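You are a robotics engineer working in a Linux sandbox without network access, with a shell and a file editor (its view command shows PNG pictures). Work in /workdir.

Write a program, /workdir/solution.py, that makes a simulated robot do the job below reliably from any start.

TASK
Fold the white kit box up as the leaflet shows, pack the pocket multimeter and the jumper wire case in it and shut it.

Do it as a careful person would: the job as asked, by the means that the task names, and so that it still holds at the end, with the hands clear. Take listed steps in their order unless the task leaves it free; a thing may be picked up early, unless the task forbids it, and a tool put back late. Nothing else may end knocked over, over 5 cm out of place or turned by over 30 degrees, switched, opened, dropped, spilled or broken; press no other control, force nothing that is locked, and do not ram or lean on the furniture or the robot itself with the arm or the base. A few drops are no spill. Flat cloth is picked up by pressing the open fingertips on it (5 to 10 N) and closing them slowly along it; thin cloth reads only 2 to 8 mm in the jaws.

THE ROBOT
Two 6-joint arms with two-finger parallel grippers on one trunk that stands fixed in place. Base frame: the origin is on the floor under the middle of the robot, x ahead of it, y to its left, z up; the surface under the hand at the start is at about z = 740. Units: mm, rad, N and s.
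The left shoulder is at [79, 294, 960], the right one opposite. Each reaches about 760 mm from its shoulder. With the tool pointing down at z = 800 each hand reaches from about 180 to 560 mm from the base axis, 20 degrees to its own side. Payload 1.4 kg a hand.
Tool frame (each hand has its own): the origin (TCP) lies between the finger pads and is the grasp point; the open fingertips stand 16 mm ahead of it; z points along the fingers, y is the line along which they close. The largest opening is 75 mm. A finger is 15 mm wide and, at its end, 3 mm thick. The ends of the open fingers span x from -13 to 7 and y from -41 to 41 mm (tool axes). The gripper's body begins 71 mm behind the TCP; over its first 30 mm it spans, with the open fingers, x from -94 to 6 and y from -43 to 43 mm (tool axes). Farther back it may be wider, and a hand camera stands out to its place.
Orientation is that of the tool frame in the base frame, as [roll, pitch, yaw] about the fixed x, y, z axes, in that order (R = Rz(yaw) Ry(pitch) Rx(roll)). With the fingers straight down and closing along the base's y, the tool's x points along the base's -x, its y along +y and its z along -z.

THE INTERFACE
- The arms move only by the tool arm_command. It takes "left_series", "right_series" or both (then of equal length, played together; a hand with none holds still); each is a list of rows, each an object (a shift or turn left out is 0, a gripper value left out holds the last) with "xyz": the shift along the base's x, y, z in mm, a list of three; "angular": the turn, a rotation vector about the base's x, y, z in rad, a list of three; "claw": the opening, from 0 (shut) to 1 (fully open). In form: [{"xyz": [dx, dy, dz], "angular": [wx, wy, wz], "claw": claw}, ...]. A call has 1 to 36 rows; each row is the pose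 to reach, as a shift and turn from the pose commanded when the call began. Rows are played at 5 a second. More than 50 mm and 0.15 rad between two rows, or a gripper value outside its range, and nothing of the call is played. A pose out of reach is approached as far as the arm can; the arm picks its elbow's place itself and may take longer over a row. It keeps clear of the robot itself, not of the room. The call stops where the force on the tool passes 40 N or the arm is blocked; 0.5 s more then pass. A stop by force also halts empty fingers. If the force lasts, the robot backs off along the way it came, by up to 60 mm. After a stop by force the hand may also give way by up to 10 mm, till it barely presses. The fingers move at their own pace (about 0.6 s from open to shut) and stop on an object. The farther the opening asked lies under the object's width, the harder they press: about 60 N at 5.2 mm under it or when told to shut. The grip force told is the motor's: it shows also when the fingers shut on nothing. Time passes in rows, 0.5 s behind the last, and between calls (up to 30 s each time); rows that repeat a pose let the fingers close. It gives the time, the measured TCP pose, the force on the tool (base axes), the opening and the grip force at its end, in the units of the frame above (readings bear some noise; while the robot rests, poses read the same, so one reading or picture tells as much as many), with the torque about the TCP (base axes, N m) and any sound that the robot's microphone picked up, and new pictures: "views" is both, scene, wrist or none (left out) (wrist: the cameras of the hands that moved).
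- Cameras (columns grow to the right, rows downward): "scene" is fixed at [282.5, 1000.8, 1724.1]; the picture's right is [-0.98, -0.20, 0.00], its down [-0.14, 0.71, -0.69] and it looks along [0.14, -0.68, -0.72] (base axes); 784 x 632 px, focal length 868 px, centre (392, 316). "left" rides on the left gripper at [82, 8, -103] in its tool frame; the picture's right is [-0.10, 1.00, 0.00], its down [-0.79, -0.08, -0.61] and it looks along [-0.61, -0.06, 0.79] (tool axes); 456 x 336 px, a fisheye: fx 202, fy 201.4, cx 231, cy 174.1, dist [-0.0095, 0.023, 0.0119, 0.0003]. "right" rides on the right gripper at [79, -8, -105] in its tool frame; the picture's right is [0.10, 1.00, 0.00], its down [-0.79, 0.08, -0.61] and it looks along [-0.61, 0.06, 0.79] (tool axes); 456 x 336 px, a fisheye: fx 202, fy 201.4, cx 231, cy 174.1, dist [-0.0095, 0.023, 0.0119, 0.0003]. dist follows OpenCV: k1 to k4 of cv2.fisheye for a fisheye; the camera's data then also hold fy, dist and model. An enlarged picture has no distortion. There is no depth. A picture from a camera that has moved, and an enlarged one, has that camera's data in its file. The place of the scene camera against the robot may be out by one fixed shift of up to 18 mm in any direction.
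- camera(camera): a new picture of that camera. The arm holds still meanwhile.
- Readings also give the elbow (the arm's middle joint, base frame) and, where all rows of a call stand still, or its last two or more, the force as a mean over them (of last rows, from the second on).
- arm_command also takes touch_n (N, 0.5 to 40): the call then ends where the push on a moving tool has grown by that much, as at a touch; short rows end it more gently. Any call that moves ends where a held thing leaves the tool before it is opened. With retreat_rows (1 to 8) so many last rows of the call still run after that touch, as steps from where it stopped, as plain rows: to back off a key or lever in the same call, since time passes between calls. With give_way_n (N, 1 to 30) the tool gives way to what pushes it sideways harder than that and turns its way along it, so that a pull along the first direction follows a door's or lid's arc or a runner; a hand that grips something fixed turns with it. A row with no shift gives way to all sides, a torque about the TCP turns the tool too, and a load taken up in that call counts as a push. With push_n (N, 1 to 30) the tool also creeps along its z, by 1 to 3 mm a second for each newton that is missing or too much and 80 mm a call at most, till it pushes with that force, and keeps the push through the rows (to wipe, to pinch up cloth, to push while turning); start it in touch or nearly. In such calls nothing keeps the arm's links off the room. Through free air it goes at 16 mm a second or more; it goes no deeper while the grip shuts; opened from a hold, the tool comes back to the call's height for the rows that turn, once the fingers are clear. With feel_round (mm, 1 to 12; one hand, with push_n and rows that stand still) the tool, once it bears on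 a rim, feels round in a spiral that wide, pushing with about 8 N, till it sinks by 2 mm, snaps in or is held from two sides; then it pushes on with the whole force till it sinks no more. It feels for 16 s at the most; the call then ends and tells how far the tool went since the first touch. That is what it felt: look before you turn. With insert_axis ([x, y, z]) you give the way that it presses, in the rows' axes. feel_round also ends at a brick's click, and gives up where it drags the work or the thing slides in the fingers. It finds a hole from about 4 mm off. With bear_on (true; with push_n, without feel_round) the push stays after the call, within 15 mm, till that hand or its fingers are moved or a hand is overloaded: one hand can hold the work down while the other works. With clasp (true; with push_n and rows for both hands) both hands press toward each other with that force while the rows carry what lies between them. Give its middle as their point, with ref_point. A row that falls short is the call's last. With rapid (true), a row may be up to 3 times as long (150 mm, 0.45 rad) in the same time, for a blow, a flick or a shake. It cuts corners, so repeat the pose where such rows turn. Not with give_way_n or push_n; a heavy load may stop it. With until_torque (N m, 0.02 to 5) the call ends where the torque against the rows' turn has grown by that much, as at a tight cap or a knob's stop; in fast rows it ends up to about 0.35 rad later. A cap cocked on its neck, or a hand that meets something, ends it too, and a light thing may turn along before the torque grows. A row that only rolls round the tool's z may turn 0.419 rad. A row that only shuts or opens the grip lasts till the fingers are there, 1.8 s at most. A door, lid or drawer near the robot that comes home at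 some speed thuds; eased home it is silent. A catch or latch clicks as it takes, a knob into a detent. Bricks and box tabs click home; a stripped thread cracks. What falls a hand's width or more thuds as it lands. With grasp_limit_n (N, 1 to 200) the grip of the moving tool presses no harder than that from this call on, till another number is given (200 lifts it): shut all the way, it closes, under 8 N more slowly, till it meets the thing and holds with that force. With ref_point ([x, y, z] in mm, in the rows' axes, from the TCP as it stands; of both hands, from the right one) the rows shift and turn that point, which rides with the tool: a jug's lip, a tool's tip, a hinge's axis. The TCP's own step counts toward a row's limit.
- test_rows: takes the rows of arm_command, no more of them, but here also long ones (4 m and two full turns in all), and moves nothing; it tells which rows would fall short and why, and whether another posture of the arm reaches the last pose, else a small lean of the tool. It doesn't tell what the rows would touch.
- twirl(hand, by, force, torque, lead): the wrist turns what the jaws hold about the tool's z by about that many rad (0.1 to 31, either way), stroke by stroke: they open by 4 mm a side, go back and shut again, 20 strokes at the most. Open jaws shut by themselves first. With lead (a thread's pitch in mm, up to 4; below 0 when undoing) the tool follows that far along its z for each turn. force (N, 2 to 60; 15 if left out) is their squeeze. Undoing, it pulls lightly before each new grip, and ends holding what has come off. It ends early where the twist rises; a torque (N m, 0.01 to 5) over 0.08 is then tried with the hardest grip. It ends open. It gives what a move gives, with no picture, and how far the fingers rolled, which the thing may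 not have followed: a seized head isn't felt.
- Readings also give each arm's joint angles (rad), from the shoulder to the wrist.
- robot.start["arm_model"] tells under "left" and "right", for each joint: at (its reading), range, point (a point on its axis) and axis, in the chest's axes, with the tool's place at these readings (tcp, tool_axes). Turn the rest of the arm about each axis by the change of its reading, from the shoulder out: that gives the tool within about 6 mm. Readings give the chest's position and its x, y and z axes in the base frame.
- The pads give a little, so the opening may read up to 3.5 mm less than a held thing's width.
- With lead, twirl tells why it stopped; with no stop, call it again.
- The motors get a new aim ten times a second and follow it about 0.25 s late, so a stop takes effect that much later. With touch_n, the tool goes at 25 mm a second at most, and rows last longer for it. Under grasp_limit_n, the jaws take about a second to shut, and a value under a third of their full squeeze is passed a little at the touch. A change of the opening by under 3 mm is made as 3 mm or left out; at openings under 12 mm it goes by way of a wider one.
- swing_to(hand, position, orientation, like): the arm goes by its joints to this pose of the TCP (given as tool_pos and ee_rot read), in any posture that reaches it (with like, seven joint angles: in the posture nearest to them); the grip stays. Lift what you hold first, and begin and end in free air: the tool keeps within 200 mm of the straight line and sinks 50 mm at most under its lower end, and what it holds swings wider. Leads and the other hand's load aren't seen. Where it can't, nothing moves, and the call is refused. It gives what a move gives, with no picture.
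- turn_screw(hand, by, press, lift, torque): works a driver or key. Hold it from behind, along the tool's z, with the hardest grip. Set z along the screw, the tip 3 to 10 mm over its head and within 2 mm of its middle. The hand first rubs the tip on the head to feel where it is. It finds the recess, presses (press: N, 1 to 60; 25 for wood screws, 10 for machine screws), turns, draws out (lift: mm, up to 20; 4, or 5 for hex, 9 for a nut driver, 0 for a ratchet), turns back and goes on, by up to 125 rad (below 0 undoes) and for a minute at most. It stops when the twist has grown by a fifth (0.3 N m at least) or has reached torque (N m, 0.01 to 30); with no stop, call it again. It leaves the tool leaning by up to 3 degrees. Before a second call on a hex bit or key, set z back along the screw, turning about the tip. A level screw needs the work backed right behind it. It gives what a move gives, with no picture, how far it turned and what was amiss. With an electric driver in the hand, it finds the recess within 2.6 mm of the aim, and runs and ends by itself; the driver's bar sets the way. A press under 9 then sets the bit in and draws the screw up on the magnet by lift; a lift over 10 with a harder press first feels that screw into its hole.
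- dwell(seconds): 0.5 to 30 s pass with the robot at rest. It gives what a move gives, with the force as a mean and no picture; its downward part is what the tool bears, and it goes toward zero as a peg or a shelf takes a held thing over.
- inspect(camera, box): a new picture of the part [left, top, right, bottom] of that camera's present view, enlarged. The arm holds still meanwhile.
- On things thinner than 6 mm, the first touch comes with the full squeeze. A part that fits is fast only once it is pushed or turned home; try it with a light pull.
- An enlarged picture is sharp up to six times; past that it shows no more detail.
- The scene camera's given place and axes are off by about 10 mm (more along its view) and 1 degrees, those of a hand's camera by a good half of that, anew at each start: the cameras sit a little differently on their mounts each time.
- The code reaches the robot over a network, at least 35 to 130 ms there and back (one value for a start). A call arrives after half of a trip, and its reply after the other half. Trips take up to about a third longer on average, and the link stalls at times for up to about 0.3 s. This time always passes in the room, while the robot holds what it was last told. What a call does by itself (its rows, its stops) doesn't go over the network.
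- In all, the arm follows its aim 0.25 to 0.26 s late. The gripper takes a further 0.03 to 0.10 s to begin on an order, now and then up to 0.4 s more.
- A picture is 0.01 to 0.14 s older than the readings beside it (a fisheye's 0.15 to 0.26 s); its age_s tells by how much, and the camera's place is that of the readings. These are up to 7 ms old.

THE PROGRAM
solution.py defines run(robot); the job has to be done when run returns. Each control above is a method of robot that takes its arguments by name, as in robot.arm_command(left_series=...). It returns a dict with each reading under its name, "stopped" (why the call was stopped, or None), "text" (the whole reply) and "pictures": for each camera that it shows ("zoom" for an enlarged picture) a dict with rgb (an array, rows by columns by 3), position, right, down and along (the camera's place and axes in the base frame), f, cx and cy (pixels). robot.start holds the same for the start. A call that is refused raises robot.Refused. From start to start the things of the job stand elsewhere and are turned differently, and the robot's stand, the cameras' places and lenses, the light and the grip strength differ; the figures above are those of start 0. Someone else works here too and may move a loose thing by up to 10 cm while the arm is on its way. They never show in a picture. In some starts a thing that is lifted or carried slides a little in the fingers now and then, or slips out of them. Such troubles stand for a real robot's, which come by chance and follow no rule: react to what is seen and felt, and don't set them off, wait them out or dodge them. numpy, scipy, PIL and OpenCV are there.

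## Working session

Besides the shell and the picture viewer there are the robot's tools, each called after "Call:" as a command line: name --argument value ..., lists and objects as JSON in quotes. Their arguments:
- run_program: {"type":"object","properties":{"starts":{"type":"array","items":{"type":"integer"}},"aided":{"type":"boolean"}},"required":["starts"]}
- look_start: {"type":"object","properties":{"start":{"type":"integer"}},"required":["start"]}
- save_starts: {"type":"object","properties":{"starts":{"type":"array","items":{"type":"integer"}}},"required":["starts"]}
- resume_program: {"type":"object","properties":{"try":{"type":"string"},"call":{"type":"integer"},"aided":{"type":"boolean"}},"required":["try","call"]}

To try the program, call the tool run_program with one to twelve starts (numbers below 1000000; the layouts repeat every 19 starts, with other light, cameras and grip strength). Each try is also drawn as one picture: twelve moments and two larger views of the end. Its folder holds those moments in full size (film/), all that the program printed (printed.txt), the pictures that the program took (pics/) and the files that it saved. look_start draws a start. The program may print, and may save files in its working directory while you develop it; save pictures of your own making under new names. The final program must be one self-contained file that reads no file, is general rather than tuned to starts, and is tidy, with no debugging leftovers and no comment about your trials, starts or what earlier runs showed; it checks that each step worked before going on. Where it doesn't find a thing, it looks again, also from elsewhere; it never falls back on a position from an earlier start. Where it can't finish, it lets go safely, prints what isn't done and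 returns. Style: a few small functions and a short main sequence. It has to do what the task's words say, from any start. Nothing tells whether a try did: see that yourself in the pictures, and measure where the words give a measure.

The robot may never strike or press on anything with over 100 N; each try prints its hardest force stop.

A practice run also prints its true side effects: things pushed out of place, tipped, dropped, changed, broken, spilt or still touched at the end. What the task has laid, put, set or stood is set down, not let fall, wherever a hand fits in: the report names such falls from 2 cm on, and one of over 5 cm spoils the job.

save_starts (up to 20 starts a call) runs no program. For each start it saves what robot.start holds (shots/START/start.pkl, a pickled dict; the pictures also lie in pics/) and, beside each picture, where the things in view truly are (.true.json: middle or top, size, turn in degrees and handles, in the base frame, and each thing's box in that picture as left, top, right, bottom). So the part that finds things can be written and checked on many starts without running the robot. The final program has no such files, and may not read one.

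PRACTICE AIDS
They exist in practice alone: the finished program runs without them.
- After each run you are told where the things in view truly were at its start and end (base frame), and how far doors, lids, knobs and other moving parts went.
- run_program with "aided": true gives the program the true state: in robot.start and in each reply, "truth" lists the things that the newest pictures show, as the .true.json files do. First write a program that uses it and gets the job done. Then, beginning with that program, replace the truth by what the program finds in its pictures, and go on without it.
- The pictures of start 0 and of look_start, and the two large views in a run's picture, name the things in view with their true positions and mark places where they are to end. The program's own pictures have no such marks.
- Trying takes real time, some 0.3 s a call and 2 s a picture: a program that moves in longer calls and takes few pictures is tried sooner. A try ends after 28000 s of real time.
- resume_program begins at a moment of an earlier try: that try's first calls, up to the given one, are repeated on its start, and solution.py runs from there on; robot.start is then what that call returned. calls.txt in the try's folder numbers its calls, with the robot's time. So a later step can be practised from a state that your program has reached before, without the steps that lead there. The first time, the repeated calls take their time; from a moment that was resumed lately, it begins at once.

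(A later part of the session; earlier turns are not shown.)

```bash
cd /workdir && wc -l src/*.py && cat src/e_packing.py
```

```text
   333 src/a_geometry.py
   297 src/b_motion.py
   473 src/c_vision.py
   585 src/d_folding.py
   243 src/e_packing.py
   177 src/f_job.py
  2108 total


# ---------------------------------------------------------------- packing and shutting

ITEM_SOLE = np.array([(x, y, 0) for x in (-28, 0, 28) for y in np.linspace(-58, 58, 7)])


def gap(blocks, points):
    return min([block.gaps(np.pad(points, ((0, 0), (0, 1)))).min() for block in blocks], default=np.inf)


def taking(frame, flip, tilt, along, cant=0):
    """The step in which the open jaws stand astride a thing's width, tilted along its length and canted across it."""
    axes = (frame @ turn(X, tilt) @ turn(Y, cant) @ turn(Z, 90 * flip) @ turn(Y, 180))[:3, :3]
    return Step(pose(axes, apply(frame, (0, along, 4 + abs(tilt) / 8 + abs(cant) / 2)) - axes @ TIP), WIDEST)


def low_way(rig, name, take, *stops):
    """Steps that carry an item by the stops, no higher than it must go to clear what lies on its way."""
    blocks = rig.box.blocks() + [block for block in rig.things.values() if block.name != name]
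    sole = apply(inverse(take.pose) @ rig.things[name].frame, ITEM_SOLE * (1.3, 1.1, 1))
    postures = [joints_for('right', step.pose) for step in (take, *stops)]
    way = [chain('right', q)[0] for ends in zip(postures, postures[1:]) for q in np.linspace(*ends, 14)]
    way = [shift(0, 0, take.pose[2, 3] - T[2, 3]) @ T for T in way]
    rises = [next((rise for rise in (18, 40) if gap(blocks, apply(T, sole) + rise * Z) > 11), 70) for T in way]
    return [Step(T, 0).lifted(max(rises[max(k - 1, 0):k + 2])) for k, T in enumerate(way)]


def bear(rig, name, steps, pace):
    """Lead the held item through the steps, but stop as soon as it is lost."""
    arm = rig.arms['right']
    for _ in range(3):
        steps = rig.play('right', steps, pace=pace)
        if arm.width < ITEM_SIZES[name][0] - 8:
            rig.things[name] = item_at(name, on_table(*arm.pose[:2, 3], heading(rig.things[name].frame)))
            raise Failed(f'the {name} slipped out')
        if not steps:
            return
    raise Failed(f'the {name} is held up')


def slid(rig, item, face):
    """How a held item has moved in the jaws since they showed this face. Both are given in the tool's frame."""
    picture = Picture(rig, 'right')
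    picture.frame = rig.arms['right'].mount
    places = [(item.frame @ shift(0, 0, rise) @ turn(X, pitch), 30) for rise in range(-16, 9, 2) for pitch in range(-30, 31, 3)]
    found = recognise(item, face, picture, places) or item
    debug(' slid', (inverse(item.frame) @ found.frame)[:3, 3], np.degrees(rotvec((inverse(item.frame) @ found.frame)[:3, :3])))
    return found.frame @ inverse(item.frame)


def pick_up(rig, name, take):
    """Grip an item. Returns it in the tool's frame, with the face that it shows to the camera there."""
    arm, item = rig.arms['right'], rig.things[name]
    rig.move('right', [take.back(70), take.back(30)], pace=20, squeeze=FIRM)
    rig.settle('right', 1.5)
    rig.move('right', [take], pace=8)
    if abs(rig.grip('right', 0, 30) - ITEM_SIZES[name][0]) > 5:
        raise Failed(f'the jaws missed the {name}')
    peek(rig, 'taken', 'right')
    arm.trim *= 0
    picture, held = Picture(rig, 'right'), item._replace(frame=inverse(take.pose) @ item.frame)
    picture.frame = arm.mount
    return held, face_of(held, picture)


def set_down(rig, name, put):
    loose = put._replace(width=ITEM_SIZES[name][0] + 10)
    bear(rig, name, [put.lifted(12)], 15)
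    rig.settle('right', 1.5)
    bear(rig, name, [put.lifted(-2)._replace(force=-2 * Z)], 4)
    peek(rig, 'down', 'right')
    rig.grip('right', loose.width)
    rig.move('right', [loose.back(70)], pace=20)


def lined_up(rig, name, put, run_up):
    """The step from which an item goes straight in from the box's front, over nothing but the front wall."""
    inward = rig.box.frame[:3, 1]
    return put.moved(np.clip((rig.things[name].frame - put.pose)[:3, 3] @ inward, -run_up, 0) * inward)


def taking_room(rig, name, way):
    take = taking(rig.things[name].frame, *way)
    return rig.alone('right', [take, take.back(70)], but=[name])


def putting_room(rig, name, put, run_up):
    loose = put._replace(width=ITEM_SIZES[name][0] + 10)
    return rig.alone('right', [lined_up(rig, name, put, run_up).lifted(70), put.lifted(70), loose], but=[name])


def plan_transfer(rig, name, goals, run_up):
    """The best of the goals for an item, and the way to hold it."""
    ways = [(abs(tilt) / 4 + along / 4 + abs(cant), (flip, tilt, along * -np.sign(tilt), cant))
            for flip in (1, -1) for tilt in (0, 15, -15, 30, -30, 45, -45, 55, -55)
            for along in (0, 25, 38)[:3 if tilt else 1] for cant in (0, 6, -6, 12, -12)]
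    rooms = {way: taking_room(rig, name, way) for _, way in ways}
    options = [(cost + extra, (goal, way)) for cost, way in ways if rooms[way] > -2 for extra, goal in goals]
    return best_of('carry the ' + name, options,
                   lambda c: min(rooms[c[1]], putting_room(rig, name, taking(c[0], *c[1][:3]), run_up)))


def transfer(rig, name, goals, run_up=0):
    """Pick an item up and set it down at one of the goals, which are pairs of cost and frame."""
    goal, way = plan_transfer(rig, name, goals, run_up)
    rig.worker = 'right'
    rig.park('left')
    rig.travel('right', taking(rig.things[name].frame, *way).back(70))
    rig.astray.add(name)
    picture = Picture(rig, 'right')
    if not spot(rig, name, picture):
        raise Failed(f'the {name} is not where it was')
    if taking_room(rig, name, way) < -2:
        rig.astray.discard(name)
        raise Failed(f'the {name} has to be taken another way')
    take, put = taking(rig.things[name].frame, *way), taking(goal, *way[:3])._replace(width=0)
    held, face = pick_up(rig, name, take)
    rig.faces[name] = face_of(rig.things[name], picture)  # the grip has shown that this is the item
    bear(rig, name, low_way(rig, name, take, lined_up(rig, name, put, run_up), put), 25)
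    peek(rig, 'carried', 'right')
    level = put._replace(pose=put.pose @ inverse(slid(rig, held, face)))
    if putting_room(rig, name, level, 0) <= 0:
        level = put.moved(level.pose[:3, 3] - put.pose[:3, 3])
    set_down(rig, name, level)
    rig.things[name] = item_at(name, goal)
    seek(rig, name)


def set_aside(rig, name, boxes):
    """Put an item where the right hand reaches it well, clear of the box in each of these places."""
    blocks = sum((box.blocks() for box in boxes), [block for block in rig.things.values() if block.name != name])
    spots = sorted(itertools.product(range(280, 541, 20), range(-400, -179, 20), range(0, 180, 45)),
                   key=lambda spot: np.hypot(spot[0] - 380, spot[1] + 260))
    free = (spot for spot in spots for sole in [apply(on_table(*spot), ITEM_SOLE)]
            if on_top(rig.table, sole).min() > 12 and gap(blocks, sole + 2 * Z) > 32)
    transfer(rig, name, [(k / 4, on_table(x, y, yaw + turned))
                         for k, (x, y, yaw) in enumerate(itertools.islice(free, 12)) for turned in (0, 180)])


def pack(rig, name):
    """Put an item in its slot. If no hold suits both places, set it aside to take it anew."""
    try:
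        transfer(rig, name, [(0, rig.box.frame @ shift(*SLOTS[name]) @ turn(Z, yaw)) for yaw in (0, 180)], run_up=185)
    except NoRoom:
        set_aside(rig, name, [rig.box])


def pushing(box, axes, wall, lid, radius):
    """The step in which a finger's back bears on the lid from behind. A low lid rests on it with its far edge."""
    frame = box.folded({'back wall': wall, 'lid': lid}).frames['lid']
    if wall + lid >= 90:
        return touching(axes, apply(frame, (0, 128.7 + radius, 0)), frame[:3, 2])
    corner, outward = apply(frame, (0, 283, 0)), box.frame[:3, 1]
    beyond = min(153 - radius, (TABLE + 6 - corner[2]) / axes[2, 2])
    return touching(axes, corner + beyond * (axes[:, 2] + outward / 9), -outward)


def horning(rig, choice, depth=8):
    """Steps that lay the shut fingers over the front wall's inner edge, as a ramp for the flap, and take them out."""
    tilt, roll, x = choice
    axes, inward = pointing(heading(rig.box.frame) - 90, tilt, roll), rig.box.frame[:3, 1]
    under = np.array([-1.5, -np.sign(axes[2, 1]) * (3.2 + depth * 0.22), 16 - depth])
    horn = Step(pose(axes, apply(rig.box.frame, (x, -73.9, 51.5)) - axes @ under), 0)
    return [horn.moved(30 * Z + 6 * inward), horn.moved(6 * inward)], [horn._replace(force=-2 * Z), horn.back(40)]


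def lid_closing(rig, choice):
    """Steps in which the shut fingers slide under the lid's far edge, swing the lid over and bring it down."""
    box, (roll, scoop, lean) = rig.box, choice
    wall, lid = box.angles['back wall'], box.angles['lid']
    if wall + lid < 45:
        wall, lid = max(wall + lid - 12, 5), 0

    def at(wall, lid):
        tilt, radius = (np.interp(wall + lid, (15, 60, 100, 150), ends) for ends in ((scoop, 0, 0, lean), (125, 125, 125, 105)))
        return pushing(box, pointing(heading(box.frame) + 90, tilt, roll), wall, lid, radius)

    first = at(wall, lid).moved(32 * box.frame[:3, 1])
    up = [at(angle, lid) for angle in np.linspace(wall, 90, 9)]
    return [first.lifted(60), first], up + [at(90, angle) for angle in np.linspace(lid, 68, 8)], [at(90, 78), at(90, 90)]


def tuck_flap(rig, horn, almost):
    """The right fingers draw the flap's edge in, and the left ones press on the lid till it has slid down them."""
    inward = rig.box.frame[:3, 1]
    rig.move('right', [horn.moved(14 * horn.pose[:3, 2] + 3 * inward)], pace=3, rest=2)
    peek(rig, 'drawn', 'right')
    for force in (2, 5, 8, 12):
        rig.move('left', [almost._replace(force=-force * (inward / 4 + Z))], pace=8, rest=2)
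        peek(rig, 'pressed', 'left')
        if rig.arms['left'].pose[2, 3] > almost.pose[2, 3] + 19:
            rig.let_go('left')
            raise Failed('the flap does not slide in')


def press_lid(rig, shut, withdrawn):
    """Hold the lid down while the right fingers come out from under it, and press it home."""
    down = -(rig.box.frame[:3, 1] / 3 + Z)
    rig.move('left', [shut._replace(force=8 * down)], pace=8)
    rig.move('right', [withdrawn], pace=5)
    peek(rig, 'out', 'left')
    rig.park('right')
    rig.move('left', [shut._replace(force=12 * down)], pace=8)
    rig.wait(6)
    rig.move('left', [shut], pace=10)
    rig.move('left', [shut.lifted(12)], pace=4)
    rig.move('left', [shut.lifted(90)], pace=10)


def shut_lid(rig, name):
    """The left hand swings the lid over and presses it down, while the right one guides its flap in."""
    def room(choice):
        horn, (coming, over, down) = horning(rig, choice[0])[1], lid_closing(rig, choice[1])
        mate = rig.arms['right'].bulk(horn)
        return min(rig.clearance('left', sampled([coming, over]) + down, moving=['back wall'], mate=mate),
                   rig.alone('right', horn))

    options = [(tilt - 30 + abs(x) / 8 + (40 - scoop + lean - 25) / 3, ((tilt, flip, x), (roll, scoop, lean)))
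               for tilt, flip, x, roll, scoop, lean
               in itertools.product((30, 35), (90, -90), (0, -25, 25), (90, -90), (40, 25), (25, 35))]
    for_right, for_left = best_of('shut the lid', options, room)
    coming, (horn, withdrawn) = approach(rig, 'right', horning, for_right)
    rig.move('right', coming, pace=8, squeeze=FIRM)
    rig.settle('right')
    rig.move('right', [horn], pace=3)
    peek(rig, 'horn', 'right')
    coming, over, (almost, shut) = approach(rig, 'left', lid_closing, for_left)
    rig.belief.expect({'back wall': 50, name: 30}, 12)
    rig.move('left', coming, pace=15, squeeze=FIRM)
    rig.settle('left', 1.5)
    rig.move('left', over[:1], pace=8)
    peek(rig, 'under', 'left')
    rig.arms['left'].trim *= 0
    rig.move('left', over[1:], pace=12)
    peek(rig, 'over', 'left')
    tuck_flap(rig, horn, almost)
    press_lid(rig, shut, withdrawn)
    rig.belief.expect({'back wall': 88, name: 93}, 3)
    try:
        overview(rig)
    except Failed:  # a lid that does not hold springs back
        rig.belief.expect({'back wall': 51, name: 55}, 6)
```

```bash
cd /workdir && for s in 60 61 62 46 47 49 51 53 54 79 52 44; do echo "=== $s"; grep -E "\] +(horn|under|over|drawn|pressed|out) |plan shut the lid|flap does not" runs/105_start$s/log.txt | tail -22 | sed -e 's/\]\[[^]]*\] e/] e/' -e 's/t\[[^]]*\]//' | cut -c1-170; done
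```

```text
=== 60
 [696.5] over r [ 37.9 -53.1 27.8] e[-0.6 -0.5 -9.6][-0.3 0.2 -0.1] w48.3 F[-2 -1 4] t | d-2,0,0.4 fw=87 wt=14 iw=122
 plan shut the lid 30 90 0 -90 40 25 22.7 jumper wire case
 [1436.0] horn r [ -8.2 -67.5 42.5] e[-1.6 -1.8 -4.5][-0.9 0.3 -0.3] w0.0 F[1 1 0]  | d-4,0,0.1 
 [1444.9] under l [ -8.7 276.2 -0.7] e[-2.2 -0.4 -4.8][-0.1 0.3 0. ] w0.0 F[0 1 0]  | d-1,-2,-0.1 wt=79 bw=6 l=-1
 [1457.2] over l [ -6.3 -15.2 101.1] e[ 0.1 0.3 11.7][-0.9 -0. 0.1] w0.0 F[-2 4 5] t | d-1,-5,-0.5 wt=79 bw=90 l=58
 [1459.5] drawn r [ -5.6 -63.6 33.6] e[-1.3 -5.3 -1.2][-0.8 0.3 -0.2] w0.0 F[-1 -2 1]  | d-1,-5,-0.5 wt=79 bw=90 l=58 lfp=87
 [1461.1] pressed l [ -5.7 -23.3 80. ] e[0.8 0.3 6.7][-0.5 0. -0.1] w0.0 F[0 3 6] t | d-1,-5,-0.5 wt=79 bw=90 l=70 lfp=105
 [1462.6] pressed l [ -5.7 -23.9 76.2] e[ 0.8 -0.3 3. ][-0.2 -0.1 -0.1] w0.0 F[1 2 6] t | d-1,-5,-0.5 wt=79 bw=90 l=72 lfp=108
 [1464.0] pressed l [ -5.5 -23.6 65.6] e[ 1. -0.2 -7.5][ 0.2 -0.2 -0.2] w0.0 F[0 0 4] t | d-1,-5,-0.5 wt=79 bw=90 l=79 lfp=115
 [1465.5] pressed l [ -5.8 -21.6 58. ] e[ 0.6 1.5 -14.9][ 1.5 -0.2 -0.2] w0.0 F[2 0 7] t | d-1,-5,-0.5 wt=79 bw=87 l=86 lfp=114
 [1469.9] out l [ -6.3 -28.1 42.9] e[ 0.2 -2.1 -8.4][ 0.3 -0.3 -0.5] w0.0 F[1 0 2] t | d-2,-12,-0.8 wt=79 bw=88 l=95 lfp=85
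=== 61
 [597.4] over r [ 39.6 -55.1 31.1] e[ 1.1 -2.4 -6.2][-0.4 0.1 -0. ] w48.0 F[-4 -3 6] t | d2,-0,-0.1 fw=85 wt=17 iw=118
 plan shut the lid 30 90 0 -90 40 25 23.5 pocket multimeter
 [1320.1] horn r [-10.9 -65.9 40.3] e[-4.2 -0.1 -6.7][-0.8 0.6 0.2] w0.0 F[-1 0 0]  | d0,-2,-0.2 rfe=90 wt=82 iw=97 lfp=76
 [1329.7] under l [ -8.5 276.3 -0.3] e[-1.8 -0.3 -4.5][-0.5 0.6 -0.3] w0.0 F[2 1 0]  | d3,-3,0.1 rfe=90 wt=82 iw=97 bw=7 l=-1 lfp=76
 [1341.9] over l [ -5.7 -14.6 102.2] e[ 0.8 0.7 12.9][-0.5 -0.1 0.1] w0.0 F[0 2 5] t | d3,-6,0.1 rfe=90 wt=82 iw=97 bw=90 l=57 lfp=76
 [1344.1] drawn r [ -6.4 -60.9 31.4] e[-2.9 -4.3 -3.5][-1.1 0.9 -0.1] w0.0 F[-1 -3 2]  | d3,-6,0.1 rfe=90 wt=82 iw=97 bw=90 l=57 lfp=88
 [1345.7] pressed l [ -5. -22.9 79.9] e[1.4 0.7 6.7][-0.4 -0.3 0.1] w0.0 F[0 1 4] t | d3,-6,0.0 rfe=90 wt=82 iw=97 bw=90 l=70 lfp=106
 [1347.1] pressed l [ -5. -23.1 77.6] e[1.4 0.5 4.4][-0.5 -0.2 -0. ] w0.0 F[0 2 6] t | d3,-6,0.0 rfe=90 wt=82 iw=97 bw=90 l=71 lfp=108
 [1348.5] pressed l [ -5. -22.9 65.9] e[ 1.5 0.6 -7.3][ 0.2 -0.2 -0.1] w0.0 F[2 1 5] t | d3,-6,0.0 rfe=90 wt=82 iw=97 bw=89 l=80 lfp=115
 [1349.9] pressed l [ -5.4 -20.6 59.8] e[ 1. 2.5 -13.1][ 1.4 -0.4 -0.2] w0.0 F[2 2 8] t | d3,-6,0.0 rfe=90 wt=82 iw=97 bw=87 l=85 lfp=114
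 [1354.3] out l [ -6. -29.6 44.6] e[ 0.4 -3.5 -6.8][-0.2 -0.6 -0.6] w0.0 F[2 0 2] t | d2,-15,-0.7 rfe=90 wt=82 iw=98 bw=88 l=94 lfp=86
=== 62
 [667.5] over r [ 38.6 -53.7 31.7] e[ 0.1 -1. -5.9][ 0.1 0.1 -0. ] w47.8 F[0 0 5] t | d-1,-2,0.6 fw=90 wt=12 iw=119
 plan shut the lid 30 90 0 -90 40 25 22.7 jumper wire case
 [1361.4] horn r [ -7.9 -67.7 41.3] e[-1.3 -2. -5.7][-0.7 0.6 -0.1] w0.0 F[0 1 1]  | d-1,-2,0.5 lfp=75
 [1372.3] under l [ -6.9 276.3 0.5] e[-0.2 -0.2 -3.7][-0.3 0.6 -0.2] w0.0 F[ 2 1 -1]  | d1,-3,0.7 iw=98 bw=7 l=-1 lfp=75
 [1384.5] over l [ -6.7 -14.3 101.2] e[-0.2 1. 11.9][-0.3 -0.1 -0. ] w0.0 F[-1 2 5] t | d1,-6,0.7 iw=98 bw=90 l=58 lfp=75
 [1386.9] drawn r [ -5.1 -62.1 32.3] e[-1. -5.7 -2.6][-0.5 0.9 0. ] w0.0 F[-1 -1 2]  | d1,-6,0.8 iw=98 bw=90 l=58 lfp=88
 [1388.5] pressed l [ -5.9 -21.9 80.5] e[0.6 1.7 7.3][-0.5 0.2 0.2] w0.0 F[0 2 7] t | d1,-6,0.8 iw=98 bw=90 l=70 lfp=106
 [1390.0] pressed l [ -5.5 -22.4 76.3] e[1.1 1.2 3.1][-0.3 0.1 0.1] w0.0 F[0 1 6] t | d1,-6,0.8 iw=98 bw=90 l=73 lfp=109
 [1391.5] pressed l [ -5.5 -22.8 65.9] e[ 1. 0.6 -7.3][ 0.2 -0. -0.2] w0.0 F[1 2 5] t | d1,-6,0.8 iw=98 bw=90 l=79 lfp=116
 [1393.0] pressed l [ -5.7 -20.4 59.3] e[ 0.7 2.7 -13.7][ 1.3 -0.2 -0.1] w0.0 F[1 2 8] t | d1,-6,0.8 iw=98 bw=87 l=86 lfp=115
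 [1397.5] out l [ -6.4 -29.3 44.5] e[ 0. -3.3 -6.8][-0. -0.4 -0.5] w0.0 F[1 0 4] t | d-0,-15,-0.3 iw=98 bw=88 l=94 lfp=86
=== 46
 [761.8] over r [ 40.4 -54.1 29.4] e[ 1.9 -1.4 -7.8][-0.7 -0.2 0.1] w48.3 F[-4 -3 4] t | d-5,1,0.4 fw=85 wt=15 iw=119
 plan shut the lid 30 90 0 -90 40 25 24.2 jumper wire case
 [1466.7] horn r [ -8.4 -67.3 41. ] e[-1.9 -1.4 -5.9][-0.8 0.1 -0. ] w0.0 F[0 1 0]  | d-6,0,0.0 
 [1477.1] under l [ -8.4 278. 1.1] e[-1.9 1.4 -3. ][-0.2 0.3 -0. ] w0.0 F[ 2 2 -1]  | d-5,-1,0.2 wt=79 bw=2 l=-1
 [1489.5] over l [ -7.6 -14.6 104.6] e[-1.1 0.8 15.2][-0.8 0.1 -0.1] w0.0 F[-1 2 7] t | d-4,-10,-0.2 wt=79 bw=90 l=54 lfp=68
 [1492.0] drawn r [ -8.4 -66.4 28.7] e[-3.1 -9.5 -6.1][-1.9 0.8 -0.3] w0.0 F[ 0 -1 1]  | d-4,-10,-0.2 wt=79 bw=90 l=55 lfp=85
 [1493.8] pressed l [ -8.2 -15.8 102.3] e[-1.6 8. 29. ][-0.6 0.4 0.5] w0.0 F[ 0 8 16] t | d-4,-10,-0.2 wt=79 bw=90 l=55 lfp=85
PRINT Trying again, as the flap does not slide in.
 plan shut the lid 30 90 0 -90 40 25 21.5 jumper wire case
 [1519.5] horn r [-10. -67.5 39.6] e[-3.4 -1.6 -7.4][-1.1 0.9 -0.1] w0.0 F[0 0 1]  | d-5,29,3.2 wt=79 bw=90 lfp=76
 [1529.5] under l [ -6.7 161.8 155.4] e[-0.1 1.1 -1.8][ 0.1 0.2 -0.1] w0.0 F[-2 1 0]  | d-8,28,3.5 wt=79 bw=90 lfp=76
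 [1536.2] over l [ -6.8 -13.5 102.7] e[-0.4 1.8 13.4][-0.5 -0.2 0.1] w0.0 F[0 2 5] t | d-8,-2,0.5 wt=79 bw=90 l=58 lfp=76
 [1538.5] drawn r [-12.7 -61.4 33.9] e[-3.7 -5.3 -1. ][-0.7 1. -0.1] w0.0 F[-2 -2 3]  | d-8,-2,0.5 wt=79 bw=90 l=58 lfp=86
 [1540.3] pressed l [ -6.3 -21.8 81.7] e[0.2 1.8 8.5][-0.5 -0. 0. ] w0.0 F[0 3 5] t | d-7,-2,0.5 wt=79 bw=90 l=70 lfp=105
 [1542.0] pressed l [ -5.8 -23.1 75. ] e[0.7 0.4 1.8][-0.2 -0.1 -0.1] w0.0 F[1 2 4] t | d-7,-2,0.5 wt=79 bw=90 l=74 lfp=110
 [1543.6] pressed l [ -6. -22.9 65. ] e[ 0.4 0.4 -8. ][ 0.7 -0.2 -0.2] w0.0 F[0 1 4] t | d-7,-2,0.5 wt=79 bw=89 l=80 lfp=115
 [1545.2] pressed l [ -6.3 -21. 58.8] e[ 0.2 2.1 -14.2][ 1.4 -0.2 -0.1] w0.0 F[-1 3 7] t | d-7,-2,0.5 wt=79 bw=87 l=86 lfp=114
 [1549.8] out l [ -7.8 -30.8 42.8] e[-1.2 -4.7 -8.6][-0. 0.1 -0.7] w0.0 F[1 0 5] t | d-8,-12,-0.8 wt=79 bw=88 l=94 lfp=86
=== 47
 [618.3] over r [ 39.2 -53.9 28.7] e[ 0.6 -1.2 -8.6][-0.5 -0.1 -0.1] w48.2 F[ 0 -1 4] t | d3,-3,-0.1 fw=87 wt=11 iw=124
 plan shut the lid 30 90 0 -90 40 25 22.3 jumper wire case
 [1273.1] horn r [ -8.6 -66.5 41.5] e[-2. -0.7 -5.5][-1. 0.4 -0.1] w0.0 F[-4 0 1]  | d1,-4,-0.4 wt=82 iw=97 lfp=75
 [1283.4] under l [ -8. 277.7 1.9] e[-1.5 1. -2.1][0.2 0.3 0. ] w0.0 F[ 1 2 -1]  | d2,-7,-0.2 iw=97 bw=6 l=-0 lfp=75
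 [1295.8] over l [ -6.3 -16. 101.1] e[ 0.2 -0.7 11.7][-0.5 -0.2 -0.1] w0.0 F[2 1 4] t | d3,-9,-0.1 iw=97 bw=90 l=58 lfp=75
 [1298.2] drawn r [ -6.4 -63.5 33. ] e[-2. -5.3 -1.9][-1. 0.9 -0.2] w0.0 F[-1 -1 2]  | d3,-9,-0.2 iw=97 bw=90 l=58 lfp=88
 [1299.9] pressed l [ -5.6 -24.2 80.5] e[ 0.8 -0.6 7.3][-0.6 -0.3 0.1] w0.0 F[0 1 5] t | d3,-9,-0.3 iw=97 bw=90 l=70 lfp=105
 [1301.5] pressed l [ -5.8 -24.4 78.2] e[ 0.6 -0.8 5. ][-0.3 -0.1 0.2] w0.0 F[0 2 6] t | d3,-9,-0.3 iw=97 bw=90 l=71 lfp=106
 [1303.0] pressed l [ -5.9 -24.2 66.6] e[ 0.6 -0.9 -6.5][ 0.5 -0.2 -0. ] w0.0 F[1 0 5] t | d3,-9,-0.3 iw=97 bw=89 l=79 lfp=114
 [1304.5] pressed l [ -6.3 -22.1 57.8] e[ 0.1 1. -15.2][ 1.7 -0.4 0. ] w0.0 F[1 1 7] t | d3,-9,-0.3 iw=97 bw=87 l=86 lfp=114
 [1309.1] out l [ -7.3 -29.4 44.5] e[-0.9 -3.4 -6.8][ 0.3 -0.5 -0.5] w0.0 F[0 0 3] t | d2,-16,-1.3 iw=98 bw=87 l=94 lfp=86
=== 49
 [653.1] over r [ 41.3 -53.6 29.5] e[ 2.7 -0.9 -7.7][-0.5 -0.3 -0.2] w47.9 F[3 3 4] t | d2,-3,-0.3 fw=90 wt=16 iw=116
 plan shut the lid 30 90 0 -90 40 25 22.0 jumper wire case
 [1336.3] horn r [ -8.5 -67.1 41.2] e[-1.9 -1.3 -5.8][-0.7 0.5 -0.1] w0.0 F[1 0 1]  | d2,-3,-0.2 lfp=76
 [1345.5] under l [ -7.7 278.6 0.5] e[-1.2 1.9 -3.6][0.1 0.2 0.2] w0.0 F[ 2 2 -1]  | d3,-3,-0.1 wt=79 bw=6 l=-1 lfp=76
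 [1357.8] over l [ -6.3 -14.1 101.8] e[ 0.3 1.3 12.3][-0.8 0.2 0.1] w0.0 F[3 1 7] t | d3,-7,-0.6 wt=79 bw=90 l=58 lfp=76
 [1360.1] drawn r [ -7.6 -62.3 31.8] e[-2.1 -5.9 -3. ][-1. 0.7 -0.1] w0.0 F[-1 -3 1]  | d3,-7,-0.6 wt=79 bw=90 l=58 lfp=88
 [1361.8] pressed l [ -6.3 -22.9 80.4] e[0.2 0.9 7.1][-0.9 -0. 0.2] w0.0 F[0 1 4] t | d3,-7,-0.6 wt=79 bw=90 l=70 lfp=106
 [1363.3] pressed l [ -6.1 -23.1 77.4] e[0.5 0.6 4.1][-0.6 0.1 -0.1] w0.0 F[1 1 7] t | d3,-7,-0.6 wt=79 bw=90 l=72 lfp=108
 [1364.8] pressed l [ -6.1 -23.7 65.6] e[ 0.3 -0.2 -7.5][ 0.2 -0.3 -0.2] w0.0 F[0 0 5] t | d3,-7,-0.6 wt=79 bw=90 l=79 lfp=115
 [1366.4] pressed l [ -6.5 -20.8 58.7] e[ -0. 2.3 -14.3][ 1.2 -0.3 -0.2] w0.0 F[0 2 7] t | d3,-7,-0.6 wt=79 bw=87 l=86 lfp=114
 [1370.9] out l [ -6.5 -28. 43.7] e[-0.1 -1.9 -7.6][-0.1 -0.3 -0.3] w0.0 F[0 0 2] t | d2,-14,-0.9 wt=79 bw=88 l=94 lfp=86
=== 51
 [626.1] over r [ 38.6 -54.4 29.7] e[ 0.1 -1.6 -7.6][-0.5 0.2 -0.1] w47.9 F[3 2 3] t | d0,-7,0.1 fw=88 wt=11 iw=123
 plan shut the lid 30 90 0 -90 40 25 21.9 jumper wire case
 [1374.7] horn r [ -8.4 -67.2 41.4] e[-1.9 -1.4 -5.5][-1. 0.1 -0.1] w0.0 F[0 1 1]  | d-1,-7,-0.3 rfe=90
 [1386.1] under l [ -8.7 277.1 2.5] e[-2.2 0.5 -1.6][-0.2 0.2 0.1] w0.0 F[ 0 2 -1]  | d1,-9,-0.4 rfe=90 bw=6 l=-1
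 [1398.5] over l [ -6.5 -16.2 103.4] e[-0. -0.9 14. ][-0.5 0.1 0.2] w0.0 F[-2 2 6] t | d1,-17,-0.5 rfe=90 bw=90 l=54 lfp=70
 [1400.9] drawn r [ -7.6 -65.9 30.1] e[-3.2 -8.5 -4.6][-1.9 0.4 -0. ] w0.0 F[-2 -2 2]  | d1,-17,-0.5 rfe=90 bw=90 l=55 lfp=85
 [1402.7] pressed l [ -6.7 -17.6 100.6] e[-0.2 6.1 27.3][-0.7 0.2 0.3] w0.0 F[-2 8 15] t | d1,-17,-0.5 rfe=90 bw=90 l=55 lfp=85
PRINT Trying again, as the flap does not slide in.
 plan shut the lid 30 90 0 -90 40 25 21.9 jumper wire case
 [1426.7] horn r [ -8.1 -68.2 40.6] e[-1.6 -2.4 -6.4][-0.7 -0.1 0.4] w0.0 F[1 2 0]  | d1,21,2.7 rfe=90 bw=90 l=28 lfp=76
 [1437.2] under l [ -6. 161.5 155.4] e[ 0.5 0.9 -2.2][ 0.3 -0.1 -0.1] w0.0 F[0 0 0]  | d-1,20,2.7 rfe=90 bw=90 lfp=76
 [1443.8] over l [ -6. -15.7 100.8] e[ 0.4 -0.3 11.4][-0.6 -0.2 0.2] w0.0 F[-1 1 4] t | d-0,-11,-0.2 rfe=90 bw=90 l=58 lfp=76
 [1446.2] drawn r [ -9.6 -62.8 34.6] e[-1.5 -5.9 -0.3][-0.4 0.2 0.1] w0.0 F[ 0 -2 3]  | d-0,-11,-0.2 rfe=90 bw=90 l=58 lfp=84
 [1448.0] pressed l [ -5.2 -23.7 80.5] e[ 1.2 -0. 7.2][-0.6 -0. 0.3] w0.0 F[0 2 5] t | d-0,-11,-0.2 rfe=90 bw=90 l=70 lfp=103
 [1449.5] pressed l [ -5.1 -24.4 77.6] e[ 1.3 -0.8 4.4][-0.3 -0. 0.3] w0.0 F[2 2 6] t | d-0,-11,-0.2 rfe=90 bw=90 l=71 lfp=105
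 [1451.1] pressed l [ -5.1 -23.8 67.8] e[ 1.4 -0.3 -5.4][-0.1 -0. 0.1] w0.0 F[0 1 5] t | d-0,-11,-0.2 rfe=90 bw=90 l=77 lfp=112
 [1452.7] pressed l [ -5.8 -21.2 55.2] e[ 0.7 1.9 -17.8][ 1.5 -0.1 -0.1] w0.0 F[0 1 4] t | d-0,-11,-0.2 rfe=90 bw=87 l=87 lfp=115
 [1457.3] out l [ -6.1 -27.6 44.3] e[ 0.4 -1.6 -7. ][ 0.4 -0.4 -0.6] w0.0 F[0 0 2] t | d-1,-16,-0.5 rfe=90 bw=87 l=93 lfp=87
=== 53
 [607.4] over r [ 39. -54.2 28.9] e[ 0.4 -1.4 -8.5][-0.3 -0.1 0.1] w47.9 F[-2 -1 4] t | d5,1,0.5 fw=85 wt=12 iw=121
 plan shut the lid 30 90 0 -90 40 25 23.1 jumper wire case
 [1278.3] horn r [ -8.5 -66.4 39.3] e[-1.9 -0.6 -7.6][-0.9 0.4 0.1] w0.0 F[0 1 0]  | d6,1,0.5 lfp=75
 [1287.5] under l [ -7.1 277.1 0.5] e[-0.6 0.5 -3.7][-0.1 0.4 -0. ] w0.0 F[ 3 1 -1]  | d7,-1,0.8 iw=98 bw=5 l=-1 lfp=75
 [1299.8] over l [ -7.3 -14.6 103.9] e[-0.8 0.8 14.5][-0.6 -0. 0. ] w0.0 F[-2 2 5] t | d7,-5,0.7 iw=98 bw=90 l=56 lfp=72
 [1302.1] drawn r [ -8.1 -63.7 30.1] e[-2.8 -6. -4.7][-1.6 0.6 -0.1] w0.0 F[-1 -2 1]  | d7,-5,0.7 iw=98 bw=90 l=56 lfp=85
 [1303.8] pressed l [ -7.7 -16. 101.8] e[-1.2 7.7 28.5][-0.7 0.1 0.1] w0.0 F[ 0 7 14] t | d7,-5,0.7 iw=98 bw=90 l=56 lfp=85
PRINT Trying again, as the flap does not slide in.
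 plan shut the lid 30 90 0 -90 40 25 21.8 jumper wire case
 [1327.6] horn r [-10.8 -69.4 41.1] e[-4.1 -3.5 -5.9][-1.1 0.8 0.2] w0.0 F[3 3 0]  | d6,30,3.4 iw=98 bw=90
 [1339.5] under l [ -5.7 160.4 155.7] e[ 0.8 1.1 -0.8][-0. 0. 0.2] w0.0 F[-1 1 -1]  | d4,29,3.7 iw=98 bw=90
 [1346.0] over l [ -6.3 -16. 100.7] e[ 0.2 -0.7 11.3][-0.5 0. -0.2] w0.0 F[-3 2 4] t | d4,-1,0.6 iw=98 bw=90 l=59
 [1348.3] drawn r [-12.1 -61.8 32.7] e[-3.7 -5.2 -2.2][-0.7 0.8 -0. ] w0.0 F[-1 -2 2]  | d4,-1,0.7 iw=98 bw=90 l=59 lfp=87
 [1350.0] pressed l [ -5.8 -22.8 80. ] e[0.6 1. 6.7][-0.9 -0.1 0.1] w0.0 F[0 2 4] t | d5,-1,0.7 iw=98 bw=90 l=70 lfp=104
 [1351.5] pressed l [ -5.9 -22.9 78.2] e[0.6 0.8 5. ][-0.6 0. -0. ] w0.0 F[1 2 7] t | d5,-1,0.7 iw=98 bw=90 l=71 lfp=106
 [1353.0] pressed l [ -5.6 -23.2 64.4] e[ 0.9 0.3 -8.8][ 0.1 0. -0.2] w0.0 F[1 0 6] t | d5,-1,0.7 iw=98 bw=90 l=80 lfp=114
 [1354.5] pressed l [ -6.2 -21.3 56.2] e[ 0.2 1.8 -16.8][ 1.5 -0.3 -0.2] w0.0 F[1 2 7] t | d5,-1,0.7 iw=98 bw=87 l=87 lfp=115
 [1359.2] out l [ -7.7 -28.1 42.6] e[-1.2 -2.2 -8.7][ 0.3 -0.4 -0.6] w0.0 F[0 0 3] t | d3,-9,0.3 iw=98 bw=88 l=94 lfp=86
=== 54
 [639.7] over r [-46.5 -53.5 34.2] e[-1.4 -0.7 -3.3][ 0. 0.4 -0. ] w47.6 F[0 0 5] t | d4,1,-0.3 fw=88 wt=16 iw=114
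 plan shut the lid 30 90 0 -90 40 25 22.1 jumper wire case
 [1347.2] horn r [ -7.9 -67.5 41.1] e[-1.3 -1.7 -5.9][-1. 0.5 -0.2] w0.0 F[0 1 1]  | d3,-2,0.1 lfp=75
 [1356.3] under l [ -8.7 276.4 1. ] e[-2. -0.2 -3.2][-0.5 0.4 -0.2] w0.0 F[ 1 0 -1]  | d4,-2,0.3 wt=79 iw=100 bw=6 l=-0 lfp=75
 [1368.6] over l [ -6.3 -13.7 102.2] e[ 0.1 1.7 12.8][-0.6 -0.3 0. ] w0.0 F[-1 2 5] t | d4,-6,-0.2 wt=79 iw=100 bw=90 l=57 lfp=75
 [1370.9] drawn r [ -7. -61.6 31.9] e[-1.7 -5.7 -3. ][-1.1 0.6 -0.2] w0.0 F[-1 -2 1]  | d4,-6,-0.2 wt=79 iw=100 bw=90 l=58 lfp=88
 [1372.6] pressed l [ -5.7 -22. 80.8] e[0.8 1.7 7.6][-0.6 -0.1 0. ] w0.0 F[0 2 6] t | d4,-6,-0.3 wt=79 iw=100 bw=90 l=70 lfp=106
 [1374.1] pressed l [ -5.7 -22.7 77.5] e[0.8 0.9 4.3][-0.2 0. 0. ] w0.0 F[-1 2 6] t | d4,-6,-0.3 wt=79 iw=100 bw=90 l=72 lfp=109
 [1375.6] pressed l [ -5.5 -22.9 66.8] e[ 1. 0.4 -6.2][ 0.6 -0.1 -0.2] w0.0 F[1 2 5] t | d4,-6,-0.3 wt=79 iw=100 bw=90 l=79 lfp=115
 [1377.1] pressed l [ -5.4 -20.3 60.1] e[ 1. 2.8 -12.8][ 1.5 -0.3 -0.2] w0.0 F[2 1 9] t | d4,-6,-0.3 wt=79 iw=100 bw=87 l=86 lfp=114
 [1381.6] out l [ -6.2 -28.7 44.1] e[ 0.2 -2.6 -7.2][-0.2 -0.4 -0.5] w0.0 F[1 0 2] t | d3,-14,-1.2 wt=79 iw=100 bw=88 l=94 lfp=86
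=== 79
 [690.8] over r [ 38.7 -53.8 28.2] e[ 0.2 -1.2 -9.2][-0.3 0.1 -0. ] w48.1 F[3 3 4] t | d-0,2,0.4 fw=87 wt=10 iw=125
 plan shut the lid 30 90 0 -90 40 25 22.9 jumper wire case
 [1425.1] horn r [ -8.8 -67.5 41.1] e[-2.2 -1.7 -5.9][-0.8 0.5 -0.3] w0.0 F[0 0 2]  | d-3,1,0.3 
 [1433.8] under l [ -9.6 277.6 0.2] e[-2.9 1. -4. ][-0.2 0.6 -0. ] w0.0 F[ 1 1 -2]  | d-2,0,0.1 bw=6 l=-1
 [1446.0] over l [ -7.1 -13.2 101.7] e[-0.6 2.1 12.4][-0.2 -0.1 -0. ] w0.0 F[-1 2 6] t | d-1,-2,-0.2 bw=90 l=58
 [1448.2] drawn r [ -9.5 -62.1 32.9] e[-3.9 -5.4 -2. ][-0.7 0.5 -0. ] w0.0 F[-1 -2 2]  | d-1,-2,-0.2 bw=90 l=58 lfp=87
 [1449.8] pressed l [ -6.5 -21.7 80.5] e[-0.1 1.9 7.3][-0.2 -0.2 -0. ] w0.0 F[-1 3 6] t | d-1,-2,-0.3 bw=90 l=70 lfp=105
 [1451.2] pressed l [ -5.9 -22.4 74.7] e[0.5 1.1 1.5][-0.1 -0.1 0.1] w0.0 F[-2 3 6] t | d-1,-2,-0.3 bw=90 l=74 lfp=110
 [1452.7] pressed l [ -6. -22.7 66.5] e[ 0.5 0.7 -6.7][ 0.3 -0.1 -0. ] w0.0 F[1 0 4] t | d-1,-2,-0.2 bw=90 l=78 lfp=115
 [1454.1] pressed l [ -6.3 -20.3 58. ] e[ 0.2 2.8 -15. ][ 1.5 -0.1 -0. ] w0.0 F[3 1 8] t | d-1,-2,-0.3 bw=87 l=86 lfp=115
 [1458.5] out l [ -6.7 -28.9 45.4] e[-0.3 -2.8 -6. ][-0.2 -0.6 -0.6] w0.0 F[ 1 -1 2] t | d-2,-11,-0.9 bw=87 l=93 lfp=86
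=== 52
 [692.0] over r [ 39.6 -54.5 25.9] e[ 1.1 -1.7 -11.4][-0.5 0. -0. ] w47.8 F[6 3 4] t | d1,1,0.2 fw=88 wt=11 iw=127
 plan shut the lid 30 90 0 -90 40 25 23.8 jumper wire case
 [1438.4] horn r [ -8.1 -68. 41.4] e[-1.5 -2.2 -5.6][-0.7 0.6 -0.1] w0.0 F[1 1 0]  | d1,2,0.3 
 [1447.1] under l [ -8. 276. 1.2] e[-1.5 -0.6 -2.9][-0.1 0.3 -0.1] w0.0 F[ 3 2 -1]  | d1,2,0.1 iw=99 bw=6 l=-1
 [1459.3] over l [ -6.8 -13.9 101.6] e[-0.3 1.4 12.2][-0.4 0.2 0.1] w0.0 F[1 3 5] t | d1,-2,-0.5 iw=99 bw=90 l=58
 [1461.5] drawn r [ -8.3 -62.1 31.4] e[-1.9 -5.9 -3.5][-0.7 0.9 -0.3] w0.0 F[-1 -2 2]  | d1,-2,-0.5 iw=99 bw=90 l=58 lfp=89
 [1463.1] pressed l [ -6.5 -22.7 80. ] e[0.1 0.9 6.8][-0.4 0.2 0.1] w0.0 F[0 2 6] t | d1,-2,-0.5 iw=99 bw=90 l=70 lfp=106
 [1464.5] pressed l [ -6.4 -23.1 76.5] e[0.1 0.5 3.4][-0.2 -0. 0.2] w0.0 F[0 2 6] t | d2,-2,-0.5 iw=99 bw=90 l=72 lfp=109
 [1465.9] pressed l [ -6.2 -23.3 66.1] e[ 0.3 0.1 -7. ][ 0.4 -0. -0.1] w0.0 F[0 2 6] t | d2,-2,-0.5 iw=99 bw=90 l=79 lfp=115
 [1467.3] pressed l [ -6.5 -20.7 59.8] e[ 0. 2.4 -13.2][ 1.4 -0. -0.2] w0.0 F[1 1 8] t | d1,-2,-0.5 iw=99 bw=87 l=85 lfp=115
 [1471.6] out l [ -8.1 -29.2 44. ] e[-1.6 -3.2 -7.4][ 0.1 -0.1 -0.5] w0.0 F[ 0 -1 2] t | d-1,-12,-1.3 iw=99 bw=88 l=94 lfp=86
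=== 44
 [699.9] over r [ 39.9 -55.1 30.4] e[ 1.4 -2.4 -6.9][-0.5 0.1 0. ] w48.1 F[ 0 -1 5] t | d6,-0,0.4 fw=87 wt=12 iw=119
 plan shut the lid 30 90 0 -90 40 25 22.7 jumper wire case
 [1418.4] horn r [ -8.9 -68.9 42. ] e[-2.2 -3.1 -5. ][-0.8 0.6 0.3] w0.0 F[-1 1 0]  | d5,-0,0.0 rfe=90 wt=81 lfp=75
 [1427.2] under l [ -8.4 276.6 -0.3] e[-1.9 0. -4.4][-0.1 0.2 -0. ] w0.0 F[-3 0 0]  | d6,-2,0.2 rfe=90 wt=81 iw=98 bw=6 l=-1 lfp=75
 [1439.3] over l [ -6.1 -15.5 100.7] e[ 0.3 -0.2 11.3][-0.5 -0.3 -0.1] w0.0 F[-3 3 5] t | d6,-5,-0.1 rfe=90 wt=81 iw=98 bw=90 l=58 lfp=75
 [1441.5] drawn r [ -7. -63.6 32.2] e[-1.9 -5.8 -2.7][-0.9 0.5 0. ] w0.0 F[-1 -2 2]  | d6,-5,-0.1 rfe=90 wt=81 iw=98 bw=90 l=58 lfp=88
 [1443.2] pressed l [ -5.7 -23.5 79.7] e[0.8 0. 6.5][-0.4 -0.3 -0. ] w0.0 F[0 2 4] t | d6,-5,-0.1 rfe=90 wt=81 iw=98 bw=90 l=70 lfp=105
 [1444.6] pressed l [ -5.8 -24. 78. ] e[ 0.7 -0.4 4.8][-0.4 -0.1 -0. ] w0.0 F[-1 2 7] t | d6,-5,-0.1 rfe=90 wt=81 iw=98 bw=90 l=71 lfp=106
 [1446.0] pressed l [ -5.6 -24.2 67.2] e[ 0.9 -0.9 -5.9][ 0.5 -0.1 -0.3] w0.0 F[0 1 4] t | d6,-5,-0.1 rfe=90 wt=81 iw=98 bw=90 l=78 lfp=113
 [1447.4] pressed l [ -6. -21.6 57.5] e[ 0.4 1.5 -15.5][ 1.6 -0.4 -0.3] w0.0 F[1 0 5] t | d6,-5,-0.1 rfe=90 wt=81 iw=98 bw=87 l=86 lfp=114
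 [1451.8] out l [ -6.8 -29. 45. ] e[-0.4 -3. -6.3][ 0.2 -0.4 -0.7] w0.0 F[1 0 3] t | d5,-12,-0.1 rfe=90 wt=81 iw=98 bw=87 l=93 lfp=87
```

```bash
cd /workdir && ls dev; grep -n "def peek" -A32 dev/*.py | grep -v "solution_\|src_" | head -70; ls runs/105_start46/pics | tail -30
```

```text
__pycache__
aid.py
armmodel.py
body.py
build.py
cal.py
ck_carried.pkl
ck_ears.pkl
ck_flaps.pkl
ck_front.pkl
ck_held.pkl
ck_latched.pkl
ck_lid.pkl
ck_nipped.pkl
ck_parked.pkl
ck_propped.pkl
ck_rolled.pkl
ck_sides.pkl
ck_squeezed.pkl
ck_upright.pkl
collfit.py
collfit2.py
d5.pkl
dry.py
dry2.py
ed.py
fake.py
fingers.py
fit0.py
handeye.py
kin.py
lib.py
map.py
model.py
mounts.pkl
nipsum.py
old_clamp.py
old_lever.py
old_lever2.py
old_nip.py
old_nip2.py
refine.py
regress.py
replay.py
s_back.py
s_flaps.py
s_shoehorn.py
scan.py
shot.py
solution_101_12of12.py
spheres.pkl
src_076
src_084
src_089
src_093
src_094
src_095
src_096
src_100
src_101
src_103
src_105
states
steps.py
stiff.py
t.py
t2.py
views.pkl
views.py
wfit.py
wingsum.py
wopt.py
wpost.npy
wsim.py
x15.py
x_nip.py
x_nip2.py
dev/aid.py:80:def peek(rig,tag,hand):
dev/aid.py-81-    box=true_box(rig.robot.camera(camera=hand)) if PEEK[0] and TRUTH and tag[0]!=' ' else None
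dev/aid.py-82-    a=rig.arms[hand]; B=inverse(rig.box.frame); e=B[:3,:3]@(a.pose[:3,3]-a.step.pose[:3,3]); de=np.degrees(B[:3,:3]@rotvec(a.pose[:3,:3]@a.step.pose[:3,:3].T))
dev/aid.py-83-    s=f"{hand[0]} {apply(B@a.pose,(5,a.width/2,16))}{apply(B@a.pose,(5,-a.width/2,16))} e{e}{de} w{a.width} F{np.round(rig.reply[hand+'_contact_force']).astype(int)} t{np.round(np.degrees(a.trim)).astype(int) if a.trim.any() else ''}"
dev/aid.py-84-    debug(f" [{rig.reply['time_s']}]",tag,' '.join(s.split()),off(rig,box))
dev/aid.py-85-def key(r): return '/workdir/dev/states/'+'_'.join(f'{v:.1f}' for v in [r['time_s'],*r['left_tool_pos'],*r['right_tool_pos'],*r['left_ee_rot'][:0]])+'.pkl'
dev/aid.py-86-def nums(f): return np.array(os.path.basename(f)[:-4].split('_'),float)
dev/aid.py-87-def dump(rig):
dev/aid.py-88-    D={k:v for k,v in vars(rig).items() if k not in('robot','arms','belief','things','seen','reply')}
dev/aid.py-89-    return D,{h:{**vars(a),'step':tuple(a.step)} for h,a in rig.arms.items()},(rig.belief.mean,rig.belief.spread),{k:tuple(b) for k,b in rig.things.items()},TRUTH
dev/aid.py-90-def restore(rig,S):
dev/aid.py-91-    vars(rig).update(S[0]); rig.belief.update(*S[2]); rig.things={k:Block(*b) for k,b in S[3].items()}; TRUTH.update(S[4])
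dev/aid.py-92-    for h,a in S[1].items(): vars(rig.arms[h]).update(a); rig.arms[h].step=Step(*a['step'])
dev/aid.py-93-def debug_done(rig,what):
dev/aid.py-94-    "a checkpoint"
dev/aid.py-95-    debug(f"[{rig.reply['time_s']}] #{getattr(rig,'shots',0)}",what,fits(),'>',*[f'{SHORT(k)}={v:.0f}' for k,v in rig.box.angles.items() if abs(v-LAST.get(k,0))>2.5],place_of(rig.box),off(rig,getattr(rig,'seen',None)))
dev/aid.py-96-    LAST.update(rig.box.angles)
dev/aid.py-97-    if LOGFILE[0]: pickle.dump(dump(rig),open(key(rig.reply),'wb'))
dev/aid.py-98-    if LOGFILE[0] and STOP and STOP[0] in what:
dev/aid.py-99-        STOP[1]-=1
dev/aid.py-100-        if STOP[1]<=0: raise Enough
dev/aid.py-101-class Enough(Exception): pass
dev/aid.py-102-STOP=[]
dev/aid.py-103-_Rig,_run=Rig,run
dev/aid.py-104-def job(rig):
dev/aid.py-105-    global Rig,STAGES
dev/aid.py-106-    Rig=lambda robot: rig; keep=STAGES
dev/aid.py-107-    def first(rig):
dev/aid.py-108-        if rig.table is None: survey(rig); debug_done(rig,'survey')
dev/aid.py-109-    STAGES=(('finding the things',first),)+STAGES[1:]
dev/aid.py-110-    try: _run(rig.robot)
dev/aid.py-111-    finally: Rig,STAGES=_Rig,keep
dev/aid.py-112-def go(robot,stop=None,count=1,f=None,batch=False):
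776_left.json
776_left.png
782_left.json
782_left.png
785_right.json
785_right.png
791_right.json
791_right.png
794_left.json
794_left.png
798_left.json
798_left.png
800_left.json
800_left.png
802_right.json
802_right.png
804_left.json
804_left.png
806_left.json
806_left.png
808_left.json
808_left.png
810_left.json
810_left.png
814_left.json
814_left.png
823_left.json
823_left.png
826_left.json
826_left.png
```

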